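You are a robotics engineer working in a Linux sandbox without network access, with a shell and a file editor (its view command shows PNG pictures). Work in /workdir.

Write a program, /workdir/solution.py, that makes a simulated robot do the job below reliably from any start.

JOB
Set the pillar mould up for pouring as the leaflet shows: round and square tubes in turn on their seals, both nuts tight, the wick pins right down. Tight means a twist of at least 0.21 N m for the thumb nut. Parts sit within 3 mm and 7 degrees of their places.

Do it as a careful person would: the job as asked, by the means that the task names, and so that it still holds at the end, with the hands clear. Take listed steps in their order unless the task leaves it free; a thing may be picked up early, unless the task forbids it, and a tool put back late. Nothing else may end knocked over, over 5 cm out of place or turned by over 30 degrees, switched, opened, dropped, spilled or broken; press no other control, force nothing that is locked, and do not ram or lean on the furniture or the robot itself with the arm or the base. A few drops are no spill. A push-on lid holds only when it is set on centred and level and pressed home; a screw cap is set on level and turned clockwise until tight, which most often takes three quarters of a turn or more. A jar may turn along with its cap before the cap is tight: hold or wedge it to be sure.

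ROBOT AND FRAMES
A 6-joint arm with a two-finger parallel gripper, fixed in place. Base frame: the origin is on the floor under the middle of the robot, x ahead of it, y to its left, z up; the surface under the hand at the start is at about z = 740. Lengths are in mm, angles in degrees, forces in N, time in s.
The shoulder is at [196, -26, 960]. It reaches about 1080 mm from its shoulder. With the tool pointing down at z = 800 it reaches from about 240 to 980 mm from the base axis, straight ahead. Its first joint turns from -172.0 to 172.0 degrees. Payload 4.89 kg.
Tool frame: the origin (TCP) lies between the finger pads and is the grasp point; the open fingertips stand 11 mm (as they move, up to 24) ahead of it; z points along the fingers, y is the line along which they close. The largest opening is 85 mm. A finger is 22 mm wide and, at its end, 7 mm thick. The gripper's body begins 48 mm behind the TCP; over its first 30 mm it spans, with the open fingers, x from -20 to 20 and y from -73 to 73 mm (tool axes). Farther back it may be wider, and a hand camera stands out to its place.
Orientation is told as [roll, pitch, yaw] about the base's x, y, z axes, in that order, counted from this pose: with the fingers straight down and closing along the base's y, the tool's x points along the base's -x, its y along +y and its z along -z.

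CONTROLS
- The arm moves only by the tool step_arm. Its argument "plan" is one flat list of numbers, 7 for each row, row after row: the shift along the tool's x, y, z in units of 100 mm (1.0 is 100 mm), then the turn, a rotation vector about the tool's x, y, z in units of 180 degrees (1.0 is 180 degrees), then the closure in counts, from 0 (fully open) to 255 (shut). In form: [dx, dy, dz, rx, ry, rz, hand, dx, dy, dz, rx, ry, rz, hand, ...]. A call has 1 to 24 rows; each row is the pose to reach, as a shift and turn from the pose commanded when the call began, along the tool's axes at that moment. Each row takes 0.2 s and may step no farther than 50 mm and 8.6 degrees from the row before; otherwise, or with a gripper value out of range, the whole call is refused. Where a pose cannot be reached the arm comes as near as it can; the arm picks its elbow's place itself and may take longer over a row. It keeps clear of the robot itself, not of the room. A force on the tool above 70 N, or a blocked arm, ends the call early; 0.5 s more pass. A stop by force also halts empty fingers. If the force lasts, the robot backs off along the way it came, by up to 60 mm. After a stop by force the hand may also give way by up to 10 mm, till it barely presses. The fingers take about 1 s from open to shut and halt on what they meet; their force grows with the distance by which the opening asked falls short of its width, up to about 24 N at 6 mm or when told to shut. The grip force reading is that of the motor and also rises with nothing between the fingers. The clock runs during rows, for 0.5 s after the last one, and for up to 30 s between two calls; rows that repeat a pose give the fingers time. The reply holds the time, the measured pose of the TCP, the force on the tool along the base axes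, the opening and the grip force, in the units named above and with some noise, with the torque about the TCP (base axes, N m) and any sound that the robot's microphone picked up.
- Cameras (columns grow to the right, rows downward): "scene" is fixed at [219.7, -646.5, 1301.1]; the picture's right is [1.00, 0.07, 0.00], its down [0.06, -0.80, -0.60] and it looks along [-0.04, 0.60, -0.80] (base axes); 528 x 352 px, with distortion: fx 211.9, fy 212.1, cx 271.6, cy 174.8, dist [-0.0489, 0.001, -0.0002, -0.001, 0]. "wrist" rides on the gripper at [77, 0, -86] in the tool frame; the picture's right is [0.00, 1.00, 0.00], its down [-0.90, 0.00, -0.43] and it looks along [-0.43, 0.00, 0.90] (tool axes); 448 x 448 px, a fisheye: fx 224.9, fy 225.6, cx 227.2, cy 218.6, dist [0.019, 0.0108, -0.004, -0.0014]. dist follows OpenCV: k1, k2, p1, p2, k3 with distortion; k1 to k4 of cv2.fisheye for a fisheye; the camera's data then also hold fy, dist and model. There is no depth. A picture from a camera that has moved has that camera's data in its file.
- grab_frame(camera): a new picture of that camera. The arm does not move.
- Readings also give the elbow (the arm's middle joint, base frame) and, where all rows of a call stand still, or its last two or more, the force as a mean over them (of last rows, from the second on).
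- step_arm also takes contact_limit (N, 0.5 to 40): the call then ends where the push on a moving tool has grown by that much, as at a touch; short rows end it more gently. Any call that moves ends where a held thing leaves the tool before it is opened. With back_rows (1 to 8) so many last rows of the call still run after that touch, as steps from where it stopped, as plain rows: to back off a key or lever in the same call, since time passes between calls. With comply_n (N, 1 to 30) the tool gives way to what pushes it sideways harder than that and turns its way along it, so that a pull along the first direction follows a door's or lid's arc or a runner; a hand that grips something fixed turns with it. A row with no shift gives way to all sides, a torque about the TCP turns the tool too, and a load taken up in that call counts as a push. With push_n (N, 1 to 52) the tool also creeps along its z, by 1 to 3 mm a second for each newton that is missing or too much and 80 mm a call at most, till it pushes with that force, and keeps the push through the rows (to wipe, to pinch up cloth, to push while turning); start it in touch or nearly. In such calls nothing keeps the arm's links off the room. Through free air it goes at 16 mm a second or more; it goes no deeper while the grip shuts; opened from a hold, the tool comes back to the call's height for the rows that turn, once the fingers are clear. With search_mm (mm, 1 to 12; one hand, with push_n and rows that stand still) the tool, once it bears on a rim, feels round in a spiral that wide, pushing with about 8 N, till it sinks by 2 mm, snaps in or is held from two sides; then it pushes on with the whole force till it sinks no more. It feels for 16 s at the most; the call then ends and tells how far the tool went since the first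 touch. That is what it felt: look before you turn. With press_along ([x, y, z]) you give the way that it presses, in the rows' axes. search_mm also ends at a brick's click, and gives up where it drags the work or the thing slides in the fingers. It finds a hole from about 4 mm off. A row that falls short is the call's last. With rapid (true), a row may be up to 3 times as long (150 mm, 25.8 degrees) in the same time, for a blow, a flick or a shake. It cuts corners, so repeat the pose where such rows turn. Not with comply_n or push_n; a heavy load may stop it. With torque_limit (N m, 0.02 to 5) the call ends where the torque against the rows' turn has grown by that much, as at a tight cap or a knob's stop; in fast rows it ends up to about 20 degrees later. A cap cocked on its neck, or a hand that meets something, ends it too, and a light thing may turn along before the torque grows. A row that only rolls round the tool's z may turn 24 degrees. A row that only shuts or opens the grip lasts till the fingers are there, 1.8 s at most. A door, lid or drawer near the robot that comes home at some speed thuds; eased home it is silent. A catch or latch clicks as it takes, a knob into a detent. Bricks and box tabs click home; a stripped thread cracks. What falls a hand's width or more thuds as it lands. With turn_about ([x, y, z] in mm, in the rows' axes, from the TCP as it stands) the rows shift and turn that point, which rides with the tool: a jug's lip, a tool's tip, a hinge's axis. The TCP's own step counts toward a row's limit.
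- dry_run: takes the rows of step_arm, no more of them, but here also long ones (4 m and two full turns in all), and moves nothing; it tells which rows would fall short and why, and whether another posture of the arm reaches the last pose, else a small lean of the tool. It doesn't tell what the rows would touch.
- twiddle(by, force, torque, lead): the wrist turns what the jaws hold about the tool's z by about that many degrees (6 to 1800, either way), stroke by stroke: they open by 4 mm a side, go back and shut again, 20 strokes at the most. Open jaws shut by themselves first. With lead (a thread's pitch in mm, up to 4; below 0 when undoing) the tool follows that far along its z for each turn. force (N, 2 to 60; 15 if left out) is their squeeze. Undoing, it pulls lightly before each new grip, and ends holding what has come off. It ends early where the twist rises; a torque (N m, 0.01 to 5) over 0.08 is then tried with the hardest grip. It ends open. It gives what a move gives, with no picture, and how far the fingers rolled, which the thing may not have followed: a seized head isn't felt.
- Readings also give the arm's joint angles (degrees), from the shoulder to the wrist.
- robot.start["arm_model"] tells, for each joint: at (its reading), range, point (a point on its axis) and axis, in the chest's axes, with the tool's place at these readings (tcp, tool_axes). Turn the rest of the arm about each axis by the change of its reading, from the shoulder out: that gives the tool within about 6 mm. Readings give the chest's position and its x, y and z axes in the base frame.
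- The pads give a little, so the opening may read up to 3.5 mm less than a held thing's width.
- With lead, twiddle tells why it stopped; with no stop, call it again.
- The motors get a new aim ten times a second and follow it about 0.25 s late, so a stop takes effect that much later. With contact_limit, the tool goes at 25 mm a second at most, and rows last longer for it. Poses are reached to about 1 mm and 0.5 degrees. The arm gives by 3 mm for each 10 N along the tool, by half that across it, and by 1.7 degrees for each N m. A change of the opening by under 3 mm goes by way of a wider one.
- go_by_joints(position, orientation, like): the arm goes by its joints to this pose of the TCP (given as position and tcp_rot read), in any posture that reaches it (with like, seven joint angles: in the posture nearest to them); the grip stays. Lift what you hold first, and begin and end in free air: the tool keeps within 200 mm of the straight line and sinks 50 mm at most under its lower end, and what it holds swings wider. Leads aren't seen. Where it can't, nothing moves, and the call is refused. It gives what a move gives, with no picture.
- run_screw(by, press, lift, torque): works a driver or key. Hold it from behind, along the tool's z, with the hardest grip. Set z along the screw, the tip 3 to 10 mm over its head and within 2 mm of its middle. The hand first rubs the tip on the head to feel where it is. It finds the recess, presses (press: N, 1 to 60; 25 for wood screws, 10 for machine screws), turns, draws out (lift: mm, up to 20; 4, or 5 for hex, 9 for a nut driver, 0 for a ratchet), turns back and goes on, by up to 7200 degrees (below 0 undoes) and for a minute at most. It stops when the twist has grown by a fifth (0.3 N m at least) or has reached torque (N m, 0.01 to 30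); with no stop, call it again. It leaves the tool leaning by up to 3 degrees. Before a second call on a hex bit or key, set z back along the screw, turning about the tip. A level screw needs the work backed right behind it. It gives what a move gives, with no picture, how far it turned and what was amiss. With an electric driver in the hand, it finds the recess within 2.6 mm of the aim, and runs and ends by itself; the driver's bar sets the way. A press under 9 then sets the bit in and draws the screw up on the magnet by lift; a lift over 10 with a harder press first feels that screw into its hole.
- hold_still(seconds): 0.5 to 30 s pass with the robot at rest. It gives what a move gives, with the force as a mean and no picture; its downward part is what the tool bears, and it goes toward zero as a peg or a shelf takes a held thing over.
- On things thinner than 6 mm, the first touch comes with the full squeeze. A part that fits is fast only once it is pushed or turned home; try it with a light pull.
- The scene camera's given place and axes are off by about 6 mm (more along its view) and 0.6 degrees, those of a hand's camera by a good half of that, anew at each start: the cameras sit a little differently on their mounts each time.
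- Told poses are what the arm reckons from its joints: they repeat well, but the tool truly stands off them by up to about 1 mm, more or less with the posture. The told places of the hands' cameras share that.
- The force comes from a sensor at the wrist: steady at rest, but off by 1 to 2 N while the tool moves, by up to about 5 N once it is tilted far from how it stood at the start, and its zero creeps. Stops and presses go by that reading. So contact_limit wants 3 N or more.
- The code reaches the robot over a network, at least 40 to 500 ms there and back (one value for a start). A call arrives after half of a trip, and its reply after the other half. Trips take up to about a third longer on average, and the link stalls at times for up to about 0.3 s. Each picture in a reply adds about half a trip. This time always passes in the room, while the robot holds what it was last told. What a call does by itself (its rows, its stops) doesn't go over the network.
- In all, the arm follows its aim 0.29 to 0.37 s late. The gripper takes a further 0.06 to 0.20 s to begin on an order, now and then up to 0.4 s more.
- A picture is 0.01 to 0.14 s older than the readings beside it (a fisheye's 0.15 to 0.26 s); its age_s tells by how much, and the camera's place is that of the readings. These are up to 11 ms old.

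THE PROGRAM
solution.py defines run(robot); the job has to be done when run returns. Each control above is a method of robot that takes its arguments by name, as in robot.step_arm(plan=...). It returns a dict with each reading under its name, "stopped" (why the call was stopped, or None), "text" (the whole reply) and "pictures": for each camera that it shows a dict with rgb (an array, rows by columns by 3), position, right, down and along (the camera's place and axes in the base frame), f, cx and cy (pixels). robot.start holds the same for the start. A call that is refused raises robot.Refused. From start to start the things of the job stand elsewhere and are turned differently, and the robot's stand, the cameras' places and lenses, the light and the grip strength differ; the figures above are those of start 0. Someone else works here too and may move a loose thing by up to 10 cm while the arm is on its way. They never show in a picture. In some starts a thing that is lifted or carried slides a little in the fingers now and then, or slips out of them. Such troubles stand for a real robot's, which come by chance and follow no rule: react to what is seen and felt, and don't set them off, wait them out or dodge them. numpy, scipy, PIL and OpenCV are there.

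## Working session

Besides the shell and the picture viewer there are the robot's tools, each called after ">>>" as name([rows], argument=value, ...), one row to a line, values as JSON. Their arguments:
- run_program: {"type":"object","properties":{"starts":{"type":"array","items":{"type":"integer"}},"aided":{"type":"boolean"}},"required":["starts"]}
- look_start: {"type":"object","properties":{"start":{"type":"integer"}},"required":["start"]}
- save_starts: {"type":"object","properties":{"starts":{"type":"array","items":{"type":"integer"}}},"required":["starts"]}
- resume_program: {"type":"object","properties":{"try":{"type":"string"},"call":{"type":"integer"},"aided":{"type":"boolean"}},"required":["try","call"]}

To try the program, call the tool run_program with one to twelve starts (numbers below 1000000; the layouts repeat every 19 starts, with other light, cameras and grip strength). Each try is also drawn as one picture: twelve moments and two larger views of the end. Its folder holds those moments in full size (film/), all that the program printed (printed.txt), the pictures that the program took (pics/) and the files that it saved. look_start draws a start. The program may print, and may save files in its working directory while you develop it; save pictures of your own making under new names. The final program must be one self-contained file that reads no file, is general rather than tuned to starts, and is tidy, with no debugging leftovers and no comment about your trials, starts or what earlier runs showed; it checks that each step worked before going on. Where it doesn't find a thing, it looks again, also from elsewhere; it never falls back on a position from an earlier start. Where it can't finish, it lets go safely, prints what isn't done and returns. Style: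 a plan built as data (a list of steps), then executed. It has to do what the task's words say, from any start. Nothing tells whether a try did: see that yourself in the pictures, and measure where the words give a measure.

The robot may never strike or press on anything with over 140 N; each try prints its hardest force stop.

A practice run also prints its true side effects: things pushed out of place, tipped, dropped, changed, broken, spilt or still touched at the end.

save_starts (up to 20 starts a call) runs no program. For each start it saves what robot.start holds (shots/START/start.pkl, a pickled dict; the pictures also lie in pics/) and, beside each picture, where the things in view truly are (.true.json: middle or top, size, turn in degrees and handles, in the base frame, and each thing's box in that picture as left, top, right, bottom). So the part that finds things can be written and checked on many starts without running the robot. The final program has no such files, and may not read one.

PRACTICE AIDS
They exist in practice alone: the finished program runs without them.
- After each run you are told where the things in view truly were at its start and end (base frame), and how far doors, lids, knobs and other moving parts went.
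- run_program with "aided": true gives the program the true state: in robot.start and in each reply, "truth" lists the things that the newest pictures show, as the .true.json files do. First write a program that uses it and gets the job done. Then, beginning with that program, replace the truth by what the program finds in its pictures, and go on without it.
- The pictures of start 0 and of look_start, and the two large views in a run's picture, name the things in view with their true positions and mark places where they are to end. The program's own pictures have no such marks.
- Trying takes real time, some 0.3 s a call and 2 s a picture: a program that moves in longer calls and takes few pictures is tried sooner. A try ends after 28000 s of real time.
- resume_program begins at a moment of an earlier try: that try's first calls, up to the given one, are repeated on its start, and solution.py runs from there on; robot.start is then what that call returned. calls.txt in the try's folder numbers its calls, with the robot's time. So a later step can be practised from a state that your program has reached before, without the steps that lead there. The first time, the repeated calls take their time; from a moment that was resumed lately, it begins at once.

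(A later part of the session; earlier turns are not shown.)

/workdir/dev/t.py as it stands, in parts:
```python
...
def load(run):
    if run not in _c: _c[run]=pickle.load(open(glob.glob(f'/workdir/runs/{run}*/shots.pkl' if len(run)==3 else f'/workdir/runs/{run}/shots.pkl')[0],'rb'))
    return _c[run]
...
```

>>> run_program(starts=[112,113,114,115,116,117,118,5001,6002,7003,8004,9005])

```text
start 112: the program ran to its end; ended at 1308 s after 555 calls; force stops 0; side effects: none; picture: runs/031_start112/film.png
truly, at the start (base frame, mm): mould base middle [615.0, -518.0, 800.0], turned -137.0 degrees; round mould seal middle [564.0, -283.0, 750.0], turned -5.0 degrees; round mould tube middle [676.0, -222.0, 772.0], turned -145.0 degrees; wick pin middle [312.0, -655.0, 799.0], turned -134.0 degrees; square mould seal middle [602.0, -392.0, 750.0], turned -151.0 degrees; square mould tube middle [689.0, -303.0, 772.0], turned -137.0 degrees; wick pin middle [341.0, -686.0, 799.0], turned -134.0 degrees; round mould seal middle [441.0, -537.0, 750.0], turned -91.0 degrees; round mould tube middle [854.0, -255.0, 772.0], turned 163.0 degrees; wick pin middle [376.0, -717.0, 799.0], turned -134.0 degrees; square mould seal middle [393.0, -463.0, 750.0], turned 146.0 degrees; square mould tube middle [794.0, -332.0, 772.0], turned 133.0 degrees; wick pin middle [406.0, -749.0, 799.0], turned -134.0 degrees; round mould seal middle [466.0, -429.0, 750.0], turned -18.0 degrees; round mould tube middle [876.0, -372.0, 772.0], turned -126.0 degrees; wick pin middle [439.0, -779.0, 799.0], turned -134.0 degrees
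truly, at the end (base frame, mm): mould base middle [615.0, -518.0, 800.0], turned -137.0 degrees; round mould seal middle [700.0, -439.0, 764.0], turned 42.0 degrees; round mould tube middle [615.0, -518.0, 799.0], turned -162.0 degrees; wick pin middle [701.0, -439.0, 811.0], turned -108.0 degrees; square mould seal middle [572.0, -558.0, 764.0], turned -138.0 degrees; square mould tube middle [572.0, -557.0, 799.0], turned -137.0 degrees; wick pin middle [658.0, -479.0, 811.0], turned -105.0 degrees; round mould seal middle [529.0, -596.0, 764.0], turned -47.0 degrees; round mould tube middle [701.0, -439.0, 799.0], turned 145.0 degrees; wick pin middle [572.0, -557.0, 811.0], turned -107.0 degrees; square mould seal middle [658.0, -479.0, 764.0], turned -138.0 degrees; square mould tube middle [658.0, -479.0, 799.0], turned 133.0 degrees; wick pin middle [530.0, -596.0, 811.0], turned -107.0 degrees; round mould seal middle [615.0, -518.0, 764.0], turned 43.0 degrees; round mould tube middle [529.0, -596.0, 799.0], turned -149.0 degrees; wick pin middle [615.0, -518.0, 811.0], turned -122.0 degrees
fit the tubes: the round tube is not between the fingers
put the nuts on: stopped in row 24: the held thing left the tool; the commanded pose is now the measured one
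put the nuts on: stopped in row 15: the held thing left the tool; the commanded pose is now the measured one
put the nuts on: stopped in row 10: the held thing left the tool; the commanded pose is now the measured one
The mould is set up.

start 113: the program ran to its end; ended at 1005 s after 516 calls; force stops 0; side effects: none; picture: runs/031_start113/film.png
truly, at the start (base frame, mm): mould base middle [688.0, -285.0, 800.0], turned -138.0 degrees; round mould seal middle [663.0, -170.0, 750.0], turned -119.0 degrees; round mould tube middle [763.0, -77.0, 772.0], turned 132.0 degrees; wick pin middle [477.0, -516.0, 799.0], turned -134.0 degrees; square mould seal middle [593.0, -93.0, 750.0], turned -80.0 degrees; square mould tube middle [695.0, -41.0, 772.0], turned -142.0 degrees; wick pin middle [507.0, -547.0, 799.0], turned -134.0 degrees; round mould seal middle [481.0, -234.0, 750.0], turned 108.0 degrees; round mould tube middle [926.0, -52.0, 772.0], turned -99.0 degrees; wick pin middle [542.0, -579.0, 799.0], turned -134.0 degrees; square mould seal middle [514.0, -331.0, 750.0], turned -79.0 degrees; square mould tube middle [966.0, -108.0, 772.0], turned -132.0 degrees; wick pin middle [572.0, -610.0, 799.0], turned -134.0 degrees; round mould seal middle [579.0, -224.0, 750.0], turned -68.0 degrees; round mould tube middle [904.0, -168.0, 772.0], turned 142.0 degrees; wick pin middle [606.0, -640.0, 799.0], turned -134.0 degrees
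truly, at the end (base frame, mm): mould base middle [688.0, -285.0, 800.0], turned -138.0 degrees; round mould seal middle [775.0, -209.0, 764.0], turned -49.0 degrees; round mould tube middle [601.0, -364.0, 799.0], turned 129.0 degrees; wick pin middle [602.0, -363.0, 811.0], turned -123.0 degrees; square mould seal middle [731.0, -247.0, 764.0], turned -138.0 degrees; square mould tube middle [645.0, -325.0, 799.0], turned -138.0 degrees; wick pin middle [646.0, -325.0, 811.0], turned -123.0 degrees; round mould seal middle [689.0, -286.0, 764.0], turned 42.0 degrees; round mould tube middle [775.0, -209.0, 799.0], turned -147.0 degrees; wick pin middle [689.0, -286.0, 811.0], turned -108.0 degrees; square mould seal middle [645.0, -324.0, 764.0], turned -138.0 degrees; square mould tube middle [732.0, -247.0, 799.0], turned 132.0 degrees; wick pin middle [732.0, -248.0, 811.0], turned -108.0 degrees; round mould seal middle [602.0, -363.0, 764.0], turned -48.0 degrees; round mould tube middle [689.0, -286.0, 799.0], turned 124.0 degrees; wick pin middle [776.0, -208.0, 811.0], turned -106.0 degrees
fit the seals: the round seal is not between the fingers
fit the seals: the square seal +58 mm from the middle will not go home
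put the nuts on: stopped in row 9: the held thing left the tool; the commanded pose is now the measured one
The mould is set up.

start 114: the program ran to its end; ended at 1348 s after 572 calls; force stops 0; side effects: none; picture: runs/031_start114/film.png
truly, at the start (base frame, mm): mould base middle [482.0, -385.0, 800.0], turned -135.0 degrees; round mould seal middle [600.0, -137.0, 750.0], turned 9.0 degrees; round mould tube middle [653.0, -62.0, 772.0], turned -34.0 degrees; wick pin middle [252.0, -532.0, 799.0], turned -139.0 degrees; square mould seal middle [486.0, -252.0, 750.0], turned -37.0 degrees; square mould tube middle [648.0, -203.0, 772.0], turned -136.0 degrees; wick pin middle [279.0, -566.0, 799.0], turned -139.0 degrees; round mould seal middle [360.0, -340.0, 750.0], turned 20.0 degrees; round mould tube middle [737.0, -151.0, 772.0], turned 92.0 degrees; wick pin middle [311.0, -600.0, 799.0], turned -139.0 degrees; square mould seal middle [286.0, -378.0, 750.0], turned -32.0 degrees; square mould tube middle [802.0, -346.0, 772.0], turned 35.0 degrees; wick pin middle [338.0, -634.0, 799.0], turned -139.0 degrees; round mould seal middle [442.0, -308.0, 750.0], turned -125.0 degrees; round mould tube middle [702.0, -252.0, 772.0], turned -111.0 degrees; wick pin middle [369.0, -667.0, 799.0], turned -139.0 degrees
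truly, at the end (base frame, mm): mould base middle [482.0, -385.0, 800.0], turned -135.0 degrees; round mould seal middle [564.0, -304.0, 764.0], turned -45.0 degrees; round mould tube middle [564.0, -304.0, 799.0], turned -79.0 degrees; wick pin middle [441.0, -426.0, 811.0], turned -120.0 degrees; square mould seal middle [440.0, -426.0, 764.0], turned -135.0 degrees; square mould tube middle [441.0, -426.0, 799.0], turned 135.0 degrees; wick pin middle [399.0, -467.0, 811.0], turned -122.0 degrees; round mould seal middle [482.0, -385.0, 764.0], turned -46.0 degrees; round mould tube middle [482.0, -386.0, 799.0], turned 47.0 degrees; wick pin middle [482.0, -386.0, 811.0], turned -120.0 degrees; square mould seal middle [523.0, -345.0, 764.0], turned -45.0 degrees; square mould tube middle [523.0, -345.0, 799.0], turned -45.0 degrees; wick pin middle [524.0, -345.0, 811.0], turned -120.0 degrees; round mould seal middle [399.0, -467.0, 764.0], turned 134.0 degrees; round mould tube middle [399.0, -467.0, 799.0], turned -141.0 degrees; wick pin middle [565.0, -304.0, 811.0], turned -105.0 degrees
fit the seals: the hand met something on its way to the round seal
put the nuts on: stopped in row 17: the held thing left the tool; the commanded pose is now the measured one
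The mould is set up.

start 115: the program ran to its end; ended at 1169 s after 447 calls; force stops 0; side effects: none; picture: runs/031_start115/film.png
truly, at the start (base frame, mm): mould base middle [659.0, -412.0, 800.0], turned -139.0 degrees; round mould seal middle [734.0, -139.0, 750.0], turned -27.0 degrees; round mould tube middle [795.0, -1.0, 772.0], turned 177.0 degrees; wick pin middle [398.0, -591.0, 799.0], turned -134.0 degrees; square mould seal middle [697.0, -226.0, 750.0], turned -8.0 degrees; square mould tube middle [814.0, -191.0, 772.0], turned -136.0 degrees; wick pin middle [427.0, -622.0, 799.0], turned -134.0 degrees; round mould seal middle [612.0, -310.0, 750.0], turned 61.0 degrees; round mould tube middle [884.0, -116.0, 772.0], turned 142.0 degrees; wick pin middle [462.0, -653.0, 799.0], turned -134.0 degrees; square mould seal middle [404.0, -421.0, 750.0], turned -164.0 degrees; square mould tube middle [954.0, -211.0, 772.0], turned -86.0 degrees; wick pin middle [492.0, -685.0, 799.0], turned -134.0 degrees; round mould seal middle [540.0, -268.0, 750.0], turned -116.0 degrees; round mould tube middle [868.0, -270.0, 772.0], turned -130.0 degrees; wick pin middle [525.0, -715.0, 799.0], turned -134.0 degrees
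truly, at the end (base frame, mm): mould base middle [659.0, -412.0, 800.0], turned -139.0 degrees; round mould seal middle [747.0, -336.0, 764.0], turned 41.0 degrees; round mould tube middle [747.0, -336.0, 799.0], turned 143.0 degrees; wick pin middle [659.0, -411.0, 811.0], turned -109.0 degrees; square mould seal middle [615.0, -450.0, 764.0], turned 41.0 degrees; square mould tube middle [615.0, -450.0, 799.0], turned -139.0 degrees; wick pin middle [571.0, -487.0, 811.0], turned -124.0 degrees; round mould seal middle [571.0, -487.0, 764.0], turned 41.0 degrees; round mould tube middle [659.0, -412.0, 799.0], turned 108.0 degrees; wick pin middle [615.0, -449.0, 811.0], turned -124.0 degrees; square mould seal middle [702.0, -374.0, 764.0], turned -140.0 degrees; square mould tube middle [703.0, -374.0, 799.0], turned -50.0 degrees; wick pin middle [703.0, -374.0, 811.0], turned -109.0 degrees; round mould seal middle [658.0, -412.0, 764.0], turned -139.0 degrees; round mould tube middle [571.0, -487.0, 799.0], turned -135.0 degrees; wick pin middle [747.0, -336.0, 811.0], turned -110.0 degrees
The mould is set up.

start 116: the program ran to its end; ended at 952 s after 469 calls; force stops 0; side effects: none; picture: runs/031_start116/film.png
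truly, at the start (base frame, mm): mould base middle [722.0, -310.0, 800.0], turned -134.0 degrees; round mould seal middle [716.0, -102.0, 750.0], turned -140.0 degrees; round mould tube middle [881.0, -56.0, 772.0], turned 30.0 degrees; wick pin middle [466.0, -506.0, 799.0], turned -133.0 degrees; square mould seal middle [695.0, -183.0, 750.0], turned -118.0 degrees; square mould tube middle [809.0, -88.0, 772.0], turned -140.0 degrees; wick pin middle [496.0, -537.0, 799.0], turned -133.0 degrees; round mould seal middle [561.0, -275.0, 750.0], turned 139.0 degrees; round mould tube middle [1025.0, -103.0, 772.0], turned -123.0 degrees; wick pin middle [531.0, -568.0, 799.0], turned -133.0 degrees; square mould seal middle [504.0, -333.0, 750.0], turned 114.0 degrees; square mould tube middle [1057.0, -279.0, 772.0], turned -89.0 degrees; wick pin middle [562.0, -599.0, 799.0], turned -133.0 degrees; round mould seal middle [639.0, -238.0, 750.0], turned -121.0 degrees; round mould tube middle [947.0, -148.0, 772.0], turned 112.0 degrees; wick pin middle [596.0, -628.0, 799.0], turned -133.0 degrees
truly, at the end (base frame, mm): mould base middle [722.0, -310.0, 800.0], turned -134.0 degrees; round mould seal middle [803.0, -227.0, 764.0], turned -134.0 degrees; round mould tube middle [723.0, -310.0, 799.0], turned 1.0 degrees; wick pin middle [723.0, -309.0, 811.0], turned -104.0 degrees; square mould seal middle [682.0, -352.0, 764.0], turned -134.0 degrees; square mould tube middle [682.0, -352.0, 799.0], turned -134.0 degrees; wick pin middle [642.0, -393.0, 811.0], turned -119.0 degrees; round mould seal middle [722.0, -310.0, 764.0], turned 136.0 degrees; round mould tube middle [803.0, -226.0, 799.0], turned 178.0 degrees; wick pin middle [682.0, -351.0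, 811.0], turned -119.0 degrees; square mould seal middle [762.0, -268.0, 764.0], turned 136.0 degrees; square mould tube middle [762.0, -268.0, 799.0], turned -134.0 degrees; wick pin middle [763.0, -268.0, 811.0], turned -104.0 degrees; round mould seal middle [641.0, -393.0, 764.0], turned -134.0 degrees; round mould tube middle [642.0, -393.0, 799.0], turned 99.0 degrees; wick pin middle [803.0, -226.0, 811.0], turned -104.0 degrees
The mould is set up.

start 117: the program ran to its end; ended at 1030 s after 495 calls; force stops 0; side effects: none; picture: runs/031_start117/film.png
truly, at the start (base frame, mm): mould base middle [639.0, -459.0, 800.0], turned -132.0 degrees; round mould seal middle [667.0, -162.0, 750.0], turned -151.0 degrees; round mould tube middle [759.0, -88.0, 772.0], turned 59.0 degrees; wick pin middle [375.0, -610.0, 799.0], turned -139.0 degrees; square mould seal middle [580.0, -365.0, 750.0], turned 153.0 degrees; square mould tube middle [657.0, -325.0, 772.0], turned -137.0 degrees; wick pin middle [402.0, -644.0, 799.0], turned -139.0 degrees; round mould seal middle [353.0, -445.0, 750.0], turned -69.0 degrees; round mould tube middle [842.0, -179.0, 772.0], turned 53.0 degrees; wick pin middle [434.0, -678.0, 799.0], turned -139.0 degrees; square mould seal middle [461.0, -455.0, 750.0], turned 158.0 degrees; square mould tube middle [964.0, -437.0, 772.0], turned 143.0 degrees; wick pin middle [461.0, -711.0, 799.0], turned -139.0 degrees; round mould seal middle [483.0, -306.0, 750.0], turned 38.0 degrees; round mould tube middle [786.0, -262.0, 772.0], turned -115.0 degrees; wick pin middle [492.0, -744.0, 799.0], turned -139.0 degrees
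truly, at the end (base frame, mm): mould base middle [639.0, -459.0, 800.0], turned -132.0 degrees; round mould seal middle [717.0, -372.0, 764.0], turned -132.0 degrees; round mould tube middle [717.0, -372.0, 799.0], turned 32.0 degrees; wick pin middle [639.0, -459.0, 811.0], turned -117.0 degrees; square mould seal middle [600.0, -502.0, 764.0], turned 138.0 degrees; square mould tube middle [600.0, -502.0, 799.0], turned -132.0 degrees; wick pin middle [561.0, -545.0, 811.0], turned -117.0 degrees; round mould seal middle [639.0, -459.0, 764.0], turned -42.0 degrees; round mould tube middle [640.0, -459.0, 799.0], turned 26.0 degrees; wick pin middle [600.0, -502.0, 811.0], turned -117.0 degrees; square mould seal middle [678.0, -415.0, 764.0], turned -132.0 degrees; square mould tube middle [678.0, -416.0, 799.0], turned 138.0 degrees; wick pin middle [678.0, -416.0, 811.0], turned -119.0 degrees; round mould seal middle [561.0, -545.0, 764.0], turned 48.0 degrees; round mould tube middle [562.0, -545.0, 799.0], turned -126.0 degrees; wick pin middle [716.0, -373.0, 811.0], turned -117.0 degrees
The mould is set up.

start 118: the program ran to its end; ended at 900 s after 450 calls; force stops 0; side effects: none; picture: runs/031_start118/film.png
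truly, at the start (base frame, mm): mould base middle [593.0, -398.0, 800.0], turned -135.0 degrees; round mould seal middle [633.0, -220.0, 750.0], turned 56.0 degrees; round mould tube middle [678.0, -114.0, 772.0], turned 98.0 degrees; wick pin middle [305.0, -555.0, 799.0], turned -139.0 degrees; square mould seal middle [519.0, -274.0, 750.0], turned -9.0 degrees; square mould tube middle [794.0, -193.0, 772.0], turned -51.0 degrees; wick pin middle [332.0, -589.0, 799.0], turned -139.0 degrees; round mould seal middle [494.0, -367.0, 750.0], turned 89.0 degrees; round mould tube middle [764.0, -35.0, 772.0], turned -113.0 degrees; wick pin middle [364.0, -623.0, 799.0], turned -139.0 degrees; square mould seal middle [351.0, -361.0, 750.0], turned -135.0 degrees; square mould tube middle [889.0, -250.0, 772.0], turned -68.0 degrees; wick pin middle [391.0, -657.0, 799.0], turned -139.0 degrees; round mould seal middle [420.0, -302.0, 750.0], turned -83.0 degrees; round mould tube middle [814.0, -315.0, 772.0], turned 42.0 degrees; wick pin middle [421.0, -690.0, 799.0], turned -139.0 degrees
truly, at the end (base frame, mm): mould base middle [592.0, -398.0, 800.0], turned -135.0 degrees; round mould seal middle [592.0, -398.0, 764.0], turned -45.0 degrees; round mould tube middle [591.0, -398.0, 799.0], turned 53.0 degrees; wick pin middle [633.0, -357.0, 811.0], turned -105.0 degrees; square mould seal middle [551.0, -439.0, 764.0], turned -135.0 degrees; square mould tube middle [551.0, -439.0, 799.0], turned -135.0 degrees; wick pin middle [510.0, -481.0, 811.0], turned -120.0 degrees; round mould seal middle [511.0, -480.0, 764.0], turned 135.0 degrees; round mould tube middle [674.0, -316.0, 799.0], turned -157.0 degrees; wick pin middle [552.0, -440.0, 811.0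], turned -120.0 degrees; square mould seal middle [633.0, -357.0, 764.0], turned -135.0 degrees; square mould tube middle [632.0, -357.0, 799.0], turned -135.0 degrees; wick pin middle [592.0, -398.0, 811.0], turned -120.0 degrees; round mould seal middle [674.0, -316.0, 764.0], turned -135.0 degrees; round mould tube middle [511.0, -480.0, 799.0], turned 12.0 degrees; wick pin middle [674.0, -316.0, 811.0], turned -105.0 degrees
fit the clamp bar: the hand met something on its way to the clamp bar
The mould is set up.

start 5001: the program ran to its end; ended at 1018 s after 471 calls; force stops 0; side effects: none; picture: runs/031_start5001/film.png
truly, at the start (base frame, mm): mould base middle [593.0, -398.0, 800.0], turned -134.0 degrees; round mould seal middle [633.0, -219.0, 750.0], turned 56.0 degrees; round mould tube middle [678.0, -113.0, 772.0], turned 98.0 degrees; square mould seal middle [519.0, -274.0, 750.0], turned -9.0 degrees; square mould tube middle [794.0, -193.0, 772.0], turned -51.0 degrees; round mould seal middle [495.0, -367.0, 750.0], turned 89.0 degrees; round mould tube middle [764.0, -35.0, 772.0], turned -113.0 degrees; square mould seal middle [351.0, -360.0, 750.0], turned -135.0 degrees; square mould tube middle [889.0, -249.0, 772.0], turned -68.0 degrees; round mould seal middle [420.0, -302.0, 750.0], turned -83.0 degrees; round mould tube middle [814.0, -315.0, 772.0], turned 42.0 degrees; clamp bar middle [691.0, -481.0, 747.0], turned -140.0 degrees; thumb nut middle [426.0, -460.0, 747.0], turned -47.0 degrees; thumb nut middle [498.0, -657.0, 747.0], turned -24.0 degrees; succulent ornament middle [854.0, -62.0, 755.0], turned -135.0 degrees; beeswax tealight middle [907.0, -9.0, 751.0], turned -135.0 degrees
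truly, at the end (base frame, mm): mould base middle [593.0, -398.0, 800.0], turned -135.0 degrees; round mould seal middle [593.0, -398.0, 764.0], turned 46.0 degrees; round mould tube middle [593.0, -398.0, 799.0], turned 68.0 degrees; wick pin middle [593.0, -398.0, 811.0], turned -120.0 degrees; square mould seal middle [552.0, -440.0, 764.0], turned 46.0 degrees; square mould tube middle [633.0, -357.0, 799.0], turned -45.0 degrees; wick pin middle [512.0, -481.0, 811.0], turned -120.0 degrees; round mould seal middle [512.0, -481.0, 764.0], turned 135.0 degrees; round mould tube middle [675.0, -316.0, 799.0], turned -142.0 degrees; wick pin middle [552.0, -439.0, 811.0], turned -120.0 degrees; square mould seal middle [633.0, -357.0, 764.0], turned -135.0 degrees; square mould tube middle [552.0, -440.0, 799.0], turned -45.0 degrees; wick pin middle [674.0, -316.0, 811.0], turned -117.0 degrees; round mould seal middle [674.0, -316.0, 764.0], turned -45.0 degrees; round mould tube middle [511.0, -481.0, 799.0], turned 42.0 degrees; wick pin middle [634.0, -357.0, 811.0], turned -120.0 degrees
fit the tubes: the square tube is not between the fingers
fit the wick pins: stopped in row 17: the held thing left the tool; the commanded pose is now the measured one
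The mould is set up.

start 6002: the program ran to its end; ended at 1127 s after 455 calls; force stops 0; side effects: none; picture: runs/031_start6002/film.png
truly, at the start (base frame, mm): mould base middle [615.0, -518.0, 800.0], turned -137.0 degrees; round mould seal middle [564.0, -283.0, 750.0], turned -5.0 degrees; round mould tube middle [676.0, -222.0, 772.0], turned -145.0 degrees; wick pin middle [312.0, -655.0, 799.0], turned -134.0 degrees; square mould seal middle [602.0, -392.0, 750.0], turned -151.0 degrees; square mould tube middle [689.0, -303.0, 772.0], turned -137.0 degrees; wick pin middle [341.0, -686.0, 799.0], turned -134.0 degrees; round mould seal middle [441.0, -537.0, 750.0], turned -91.0 degrees; round mould tube middle [854.0, -255.0, 772.0], turned 163.0 degrees; wick pin middle [376.0, -717.0, 799.0], turned -134.0 degrees; square mould seal middle [393.0, -463.0, 750.0], turned 146.0 degrees; square mould tube middle [794.0, -332.0, 772.0], turned 133.0 degrees; wick pin middle [406.0, -749.0, 799.0], turned -134.0 degrees; round mould seal middle [466.0, -429.0, 750.0], turned -18.0 degrees; round mould tube middle [876.0, -372.0, 772.0], turned -126.0 degrees; wick pin middle [439.0, -779.0, 799.0], turned -134.0 degrees
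truly, at the end (base frame, mm): mould base middle [615.0, -518.0, 800.0], turned -137.0 degrees; round mould seal middle [700.0, -439.0, 764.0], turned 42.0 degrees; round mould tube middle [615.0, -518.0, 799.0], turned -162.0 degrees; wick pin middle [700.0, -439.0, 811.0], turned -107.0 degrees; square mould seal middle [572.0, -558.0, 764.0], turned -137.0 degrees; square mould tube middle [572.0, -558.0, 799.0], turned -137.0 degrees; wick pin middle [658.0, -478.0, 811.0], turned -107.0 degrees; round mould seal middle [530.0, -597.0, 764.0], turned -47.0 degrees; round mould tube middle [700.0, -439.0, 799.0], turned 145.0 degrees; wick pin middle [573.0, -557.0, 811.0], turned -107.0 degrees; square mould seal middle [657.0, -479.0, 764.0], turned -137.0 degrees; square mould tube middle [657.0, -479.0, 799.0], turned 133.0 degrees; wick pin middle [530.0, -596.0, 811.0], turned -107.0 degrees; round mould seal middle [616.0, -518.0, 764.0], turned 43.0 degrees; round mould tube middle [530.0, -597.0, 799.0], turned -143.0 degrees; wick pin middle [616.0, -517.0, 811.0], turned -122.0 degrees
fit the seals: the square seal is not between the fingers
The mould is set up.

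start 7003: the program ran to its end; ended at 1503 s after 655 calls; force stops 0; side effects: none; picture: runs/031_start7003/film.png
truly, at the start (base frame, mm): mould base middle [751.0, -345.0, 800.0], turned -132.0 degrees; round mould seal middle [742.0, -205.0, 750.0], turned 127.0 degrees; round mould tube middle [918.0, -10.0, 772.0], turned 169.0 degrees; wick pin middle [531.0, -530.0, 799.0], turned -134.0 degrees; square mould seal middle [632.0, -163.0, 750.0], turned 96.0 degrees; square mould tube middle [792.0, -88.0, 772.0], turned -39.0 degrees; wick pin middle [561.0, -561.0, 799.0], turned -134.0 degrees; round mould seal middle [582.0, -294.0, 750.0], turned 122.0 degrees; round mould tube middle [889.0, -86.0, 772.0], turned -88.0 degrees; wick pin middle [596.0, -592.0, 799.0], turned -134.0 degrees; square mould seal middle [485.0, -322.0, 750.0], turned 28.0 degrees; square mould tube middle [1092.0, -185.0, 772.0], turned -133.0 degrees; wick pin middle [626.0, -624.0, 799.0], turned -134.0 degrees; round mould seal middle [646.0, -259.0, 750.0], turned -133.0 degrees; round mould tube middle [968.0, -168.0, 772.0], turned -3.0 degrees; wick pin middle [659.0, -654.0, 799.0], turned -134.0 degrees
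truly, at the end (base frame, mm): mould base middle [751.0, -345.0, 800.0], turned -132.0 degrees; round mould seal middle [751.0, -345.0, 764.0], turned 138.0 degrees; round mould tube middle [750.0, -345.0, 799.0], turned 142.0 degrees; wick pin middle [713.0, -388.0, 811.0], turned -117.0 degrees; square mould seal middle [712.0, -389.0, 764.0], turned 138.0 degrees; square mould tube middle [712.0, -389.0, 799.0], turned -42.0 degrees; wick pin middle [674.0, -431.0, 811.0], turned -132.0 degrees; round mould seal middle [828.0, -258.0, 764.0], turned 138.0 degrees; round mould tube middle [674.0, -432.0, 799.0], turned -99.0 degrees; wick pin middle [751.0, -345.0, 811.0], turned -116.0 degrees; square mould seal middle [789.0, -302.0, 764.0], turned 48.0 degrees; square mould tube middle [789.0, -302.0, 799.0], turned -132.0 degrees; wick pin middle [789.0, -302.0, 811.0], turned -117.0 degrees; round mould seal middle [674.0, -432.0, 764.0], turned -132.0 degrees; round mould tube middle [828.0, -258.0, 799.0], turned -14.0 degrees; wick pin middle [828.0, -258.0, 811.0], turned -117.0 degrees
fit the seals: the round seal +0 mm from the middle will not go home
fit the tubes: stopped in row 24: the held thing left the tool; the commanded pose is now the measured one
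put the nuts on: stopped in row 8: the held thing left the tool; the commanded pose is now the measured one
put the nuts on: stopped in row 24: the held thing left the tool; the commanded pose is now the measured one
put the nuts on: stopped in row 17: the held thing left the tool; the commanded pose is now the measured one
The mould is set up.

start 8004: the program ran to its end; ended at 1131 s after 523 calls; force stops 0; side effects: none; picture: runs/031_start8004/film.png
truly, at the start (base frame, mm): mould base middle [538.0, -330.0, 800.0], turned -131.0 degrees; round mould seal middle [456.0, -138.0, 750.0], turned -49.0 degrees; round mould tube middle [587.0, -19.0, 772.0], turned -148.0 degrees; wick pin middle [246.0, -463.0, 799.0], turned -141.0 degrees; square mould seal middle [514.0, -197.0, 750.0], turned -104.0 degrees; square mould tube middle [665.0, -131.0, 772.0], turned -132.0 degrees; wick pin middle [271.0, -498.0, 799.0], turned -141.0 degrees; round mould seal middle [389.0, -313.0, 750.0], turned -122.0 degrees; round mould tube middle [854.0, -165.0, 772.0], turned -78.0 degrees; wick pin middle [302.0, -533.0, 799.0], turned -141.0 degrees; square mould seal middle [333.0, -387.0, 750.0], turned -160.0 degrees; square mould tube middle [814.0, -253.0, 772.0], turned -59.0 degrees; wick pin middle [327.0, -568.0, 799.0], turned -141.0 degrees; round mould seal middle [420.0, -228.0, 750.0], turned -159.0 degrees; round mould tube middle [673.0, -330.0, 772.0], turned -129.0 degrees; wick pin middle [357.0, -602.0, 799.0], turned -141.0 degrees
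truly, at the end (base frame, mm): mould base middle [537.0, -329.0, 800.0], turned -131.0 degrees; round mould seal middle [614.0, -241.0, 764.0], turned -41.0 degrees; round mould tube middle [537.0, -330.0, 799.0], turned -174.0 degrees; wick pin middle [576.0, -286.0, 811.0], turned -100.0 degrees; square mould seal middle [499.0, -373.0, 764.0], turned -131.0 degrees; square mould tube middle [499.0, -373.0, 799.0], turned -131.0 degrees; wick pin middle [500.0, -373.0, 811.0], turned -117.0 degrees; round mould seal middle [537.0, -329.0, 764.0], turned -131.0 degrees; round mould tube middle [613.0, -242.0, 799.0], turned -119.0 degrees; wick pin middle [461.0, -416.0, 811.0], turned -116.0 degrees; square mould seal middle [575.0, -286.0, 764.0], turned -131.0 degrees; square mould tube middle [575.0, -286.0, 799.0], turned -41.0 degrees; wick pin middle [538.0, -329.0, 811.0], turned -117.0 degrees; round mould seal middle [461.0, -417.0, 764.0], turned -132.0 degrees; round mould tube middle [461.0, -417.0, 799.0], turned -125.0 degrees; wick pin middle [614.0, -242.0, 811.0], turned -116.0 degrees
fit the seals: the square seal is not between the fingers
fit the seals: stopped in row 8: the held thing left the tool; the commanded pose is now the measured one
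fit the seals: stopped in row 8: the held thing left the tool; the commanded pose is now the measured one
The mould is set up.

start 9005: the program ran to its end; ended at 893 s after 431 calls; force stops 0; side effects: none; picture: runs/031_start9005/film.png
truly, at the start (base frame, mm): mould base middle [688.0, -286.0, 800.0], turned -138.0 degrees; round mould seal middle [663.0, -170.0, 750.0], turned -119.0 degrees; round mould tube middle [763.0, -77.0, 772.0], turned 132.0 degrees; wick pin middle [477.0, -516.0, 799.0], turned -134.0 degrees; square mould seal middle [593.0, -93.0, 750.0], turned -80.0 degrees; square mould tube middle [695.0, -41.0, 772.0], turned -142.0 degrees; wick pin middle [507.0, -548.0, 799.0], turned -134.0 degrees; round mould seal middle [481.0, -234.0, 750.0], turned 108.0 degrees; round mould tube middle [926.0, -53.0, 772.0], turned -99.0 degrees; wick pin middle [542.0, -579.0, 799.0], turned -134.0 degrees; square mould seal middle [514.0, -331.0, 750.0], turned -79.0 degrees; square mould tube middle [966.0, -108.0, 772.0], turned -132.0 degrees; wick pin middle [572.0, -610.0, 799.0], turned -134.0 degrees; round mould seal middle [579.0, -225.0, 750.0], turned -68.0 degrees; round mould tube middle [904.0, -168.0, 772.0], turned 142.0 degrees; wick pin middle [605.0, -640.0, 799.0], turned -134.0 degrees
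truly, at the end (base frame, mm): mould base middle [688.0, -285.0, 800.0], turned -138.0 degrees; round mould seal middle [602.0, -363.0, 764.0], turned -138.0 degrees; round mould tube middle [602.0, -363.0, 799.0], turned 129.0 degrees; wick pin middle [602.0, -362.0, 811.0], turned -123.0 degrees; square mould seal middle [732.0, -247.0, 764.0], turned -138.0 degrees; square mould tube middle [645.0, -324.0, 799.0], turned -138.0 degrees; wick pin middle [645.0, -323.0, 811.0], turned -124.0 degrees; round mould seal middle [774.0, -208.0, 764.0], turned -138.0 degrees; round mould tube middle [775.0, -208.0, 799.0], turned -147.0 degrees; wick pin middle [688.0, -285.0, 811.0], turned -108.0 degrees; square mould seal middle [645.0, -324.0, 764.0], turned -138.0 degrees; square mould tube middle [731.0, -247.0, 799.0], turned 132.0 degrees; wick pin middle [732.0, -246.0, 811.0], turned -108.0 degrees; round mould seal middle [688.0, -286.0, 764.0], turned -138.0 degrees; round mould tube middle [688.0, -286.0, 799.0], turned 124.0 degrees; wick pin middle [775.0, -208.0, 811.0], turned -109.0 degrees
The mould is set up.
```

```bash
cd /workdir && grep -c twiddle runs/031_*/calls.txt | paste -sd' ' && python3 - <<'E'
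import glob,cv2,json,numpy as np
ims=[]
for s in (112,113,114,115,116,117,118,5001,6002,7003,8004,9005):
    d=f'/workdir/runs/031_start{s}'
    calls=[l.split() for l in open(d+'/calls.txt') if l[0].isdigit()]
    last=max(i for i,c in enumerate(calls) if c[3]=='twiddle')
    n=sum(c[3]=='grab_frame' for c in calls[last:])
    fs=sorted(glob.glob(d+'/pics/*_wrist.png'))
    im=cv2.imread(fs[-n+1])[60:330]; cv2.putText(im,str(s),(5,30),0,1,(0,0,255),2); ims.append(im)
cv2.imwrite('/workdir/v/end031.png',np.vstack([np.hstack(ims[i:i+4]) for i in range(0,12,4)]))
E
ls runs/031_start113/pics | grep png | head -50 | paste -sd' '; ls runs/031_start7003/pics | grep png | head -40 | paste -sd' '
```

```text
runs/031_start112/calls.txt:4 runs/031_start113/calls.txt:4 runs/031_start114/calls.txt:6 runs/031_start115/calls.txt:6 runs/031_start116/calls.txt:4 runs/031_start117/calls.txt:4 runs/031_start118/calls.txt:4 runs/031_start5001/calls.txt:4 runs/031_start6002/calls.txt:5 runs/031_start7003/calls.txt:4 runs/031_start8004/calls.txt:4 runs/031_start9005/calls.txt:4
000_scene.png 000_wrist.png 003_wrist.png 005_wrist.png 008_wrist.png 010_wrist.png 014_wrist.png 016_wrist.png 019_wrist.png 022_wrist.png 025_wrist.png 028_wrist.png 030_wrist.png 033_wrist.png 038_wrist.png 042_wrist.png 044_wrist.png 047_wrist.png 049_wrist.png 052_wrist.png 057_wrist.png 061_wrist.png 068_wrist.png 072_wrist.png 077_wrist.png 081_wrist.png 088_wrist.png 092_wrist.png 097_wrist.png 101_wrist.png 108_wrist.png 111_wrist.png 116_wrist.png 120_wrist.png 128_wrist.png 136_wrist.png 144_wrist.png 150_wrist.png 154_wrist.png 156_wrist.png 159_wrist.png 161_wrist.png 165_wrist.png 169_wrist.png 175_wrist.png 180_wrist.png 185_wrist.png 188_wrist.png 195_wrist.png 198_wrist.png
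000_scene.png 000_wrist.png 003_wrist.png 006_wrist.png 008_wrist.png 010_wrist.png 014_wrist.png 017_wrist.png 019_wrist.png 023_wrist.png 026_wrist.png 028_wrist.png 031_wrist.png 033_wrist.png 039_wrist.png 043_wrist.png 050_wrist.png 054_wrist.png 059_wrist.png 064_wrist.png 071_wrist.png 075_wrist.png 080_wrist.png 084_wrist.png 092_wrist.png 101_wrist.png 110_wrist.png 116_wrist.png 121_wrist.png 123_wrist.png 125_wrist.png 127_wrist.png 132_wrist.png 136_wrist.png 142_wrist.png 146_wrist.png 150_wrist.png 155_wrist.png 162_wrist.png 165_wrist.png
```

View /workdir/v/end031.png

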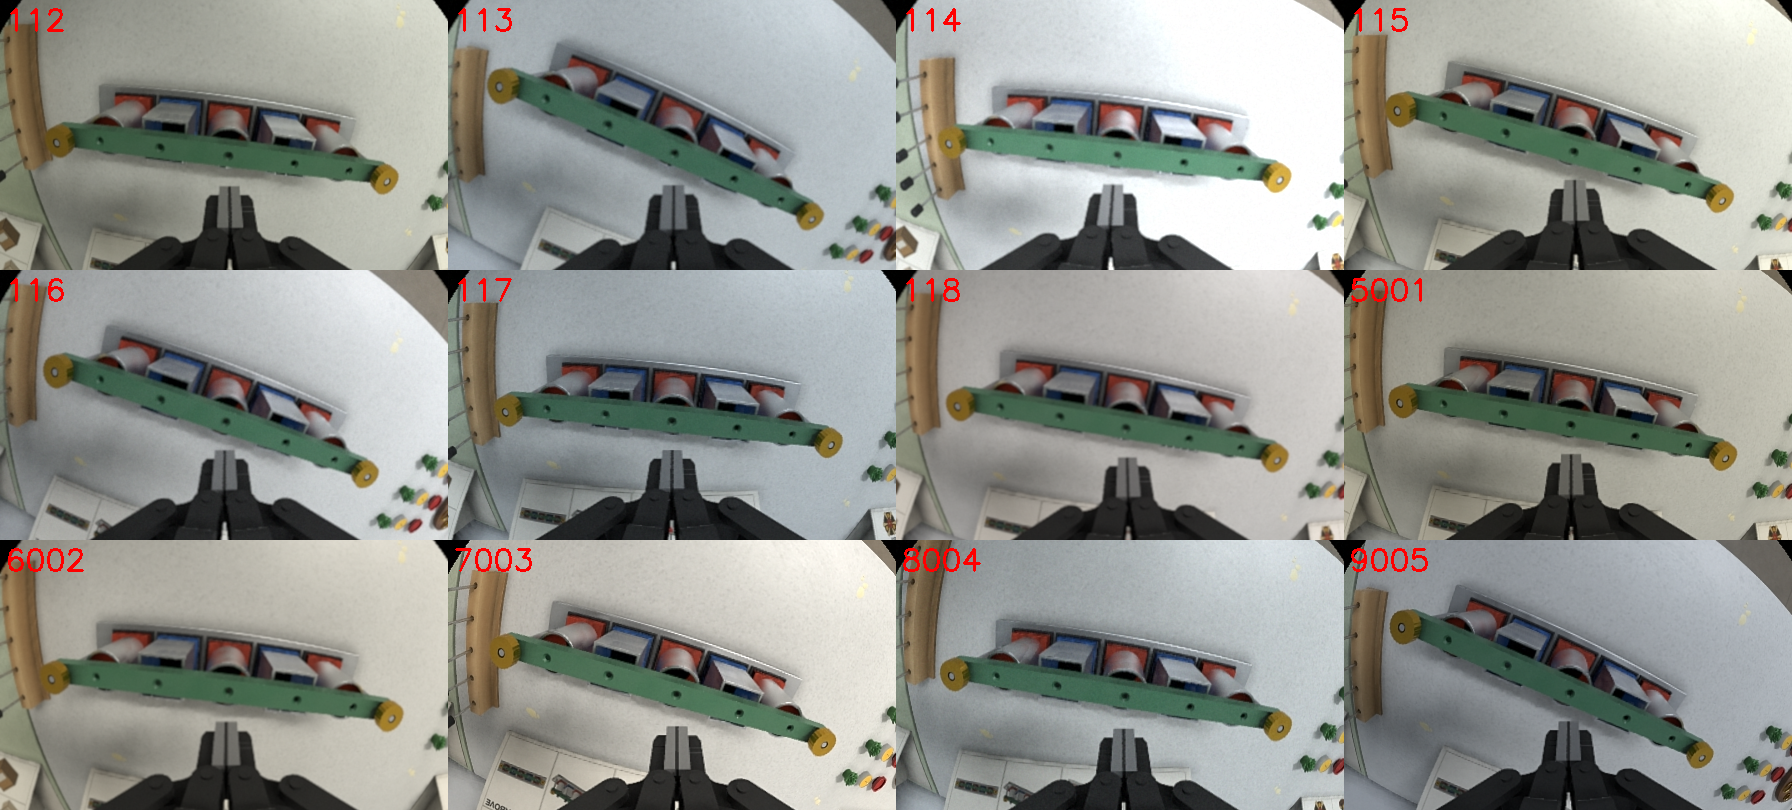

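```bash
cd /workdir && python3 - <<'E'
import glob,cv2,json,numpy as np
rows=[]
for s,ks in ((113,(108,120,128,136,144,150)),(7003,(71,84,92,101,110,116))):
    r=[]
    for k in ks:
        im=cv2.resize(cv2.imread(f'/workdir/runs/031_start{s}/pics/{k:03d}_wrist.png')[170:350,147:307],None,fx=2,fy=2,interpolation=cv2.INTER_CUBIC); cv2.putText(im,f'{s}/{k}',(5,25),0,.8,(0,255,255),2); r.append(im)
        print(s,k,json.load(open(f'/workdir/runs/031_start{s}/pics/{k:03d}_wrist.json'))['position'])
    rows.append(np.hstack(r))
cv2.imwrite('/workdir/v/home031.png',np.vstack(rows))
E
```

```text
113 108 [746.1, -234.1, 898.3]
113 120 [790.0, -195.7, 886.1]
113 128 [788.7, -193.8, 880.6]
113 136 [789.3, -193.7, 879.7]
113 144 [789.3, -193.6, 879.4]
113 150 [666.9, -141.4, 888.8]
7003 71 [661.0, -445.5, 897.2]
7003 84 [700.2, -401.6, 886.2]
7003 92 [698.5, -400.5, 880.0]
7003 101 [698.6, -399.0, 880.5]
7003 110 [697.7, -400.2, 879.6]
7003 116 [668.0, -278.6, 888.1]
```

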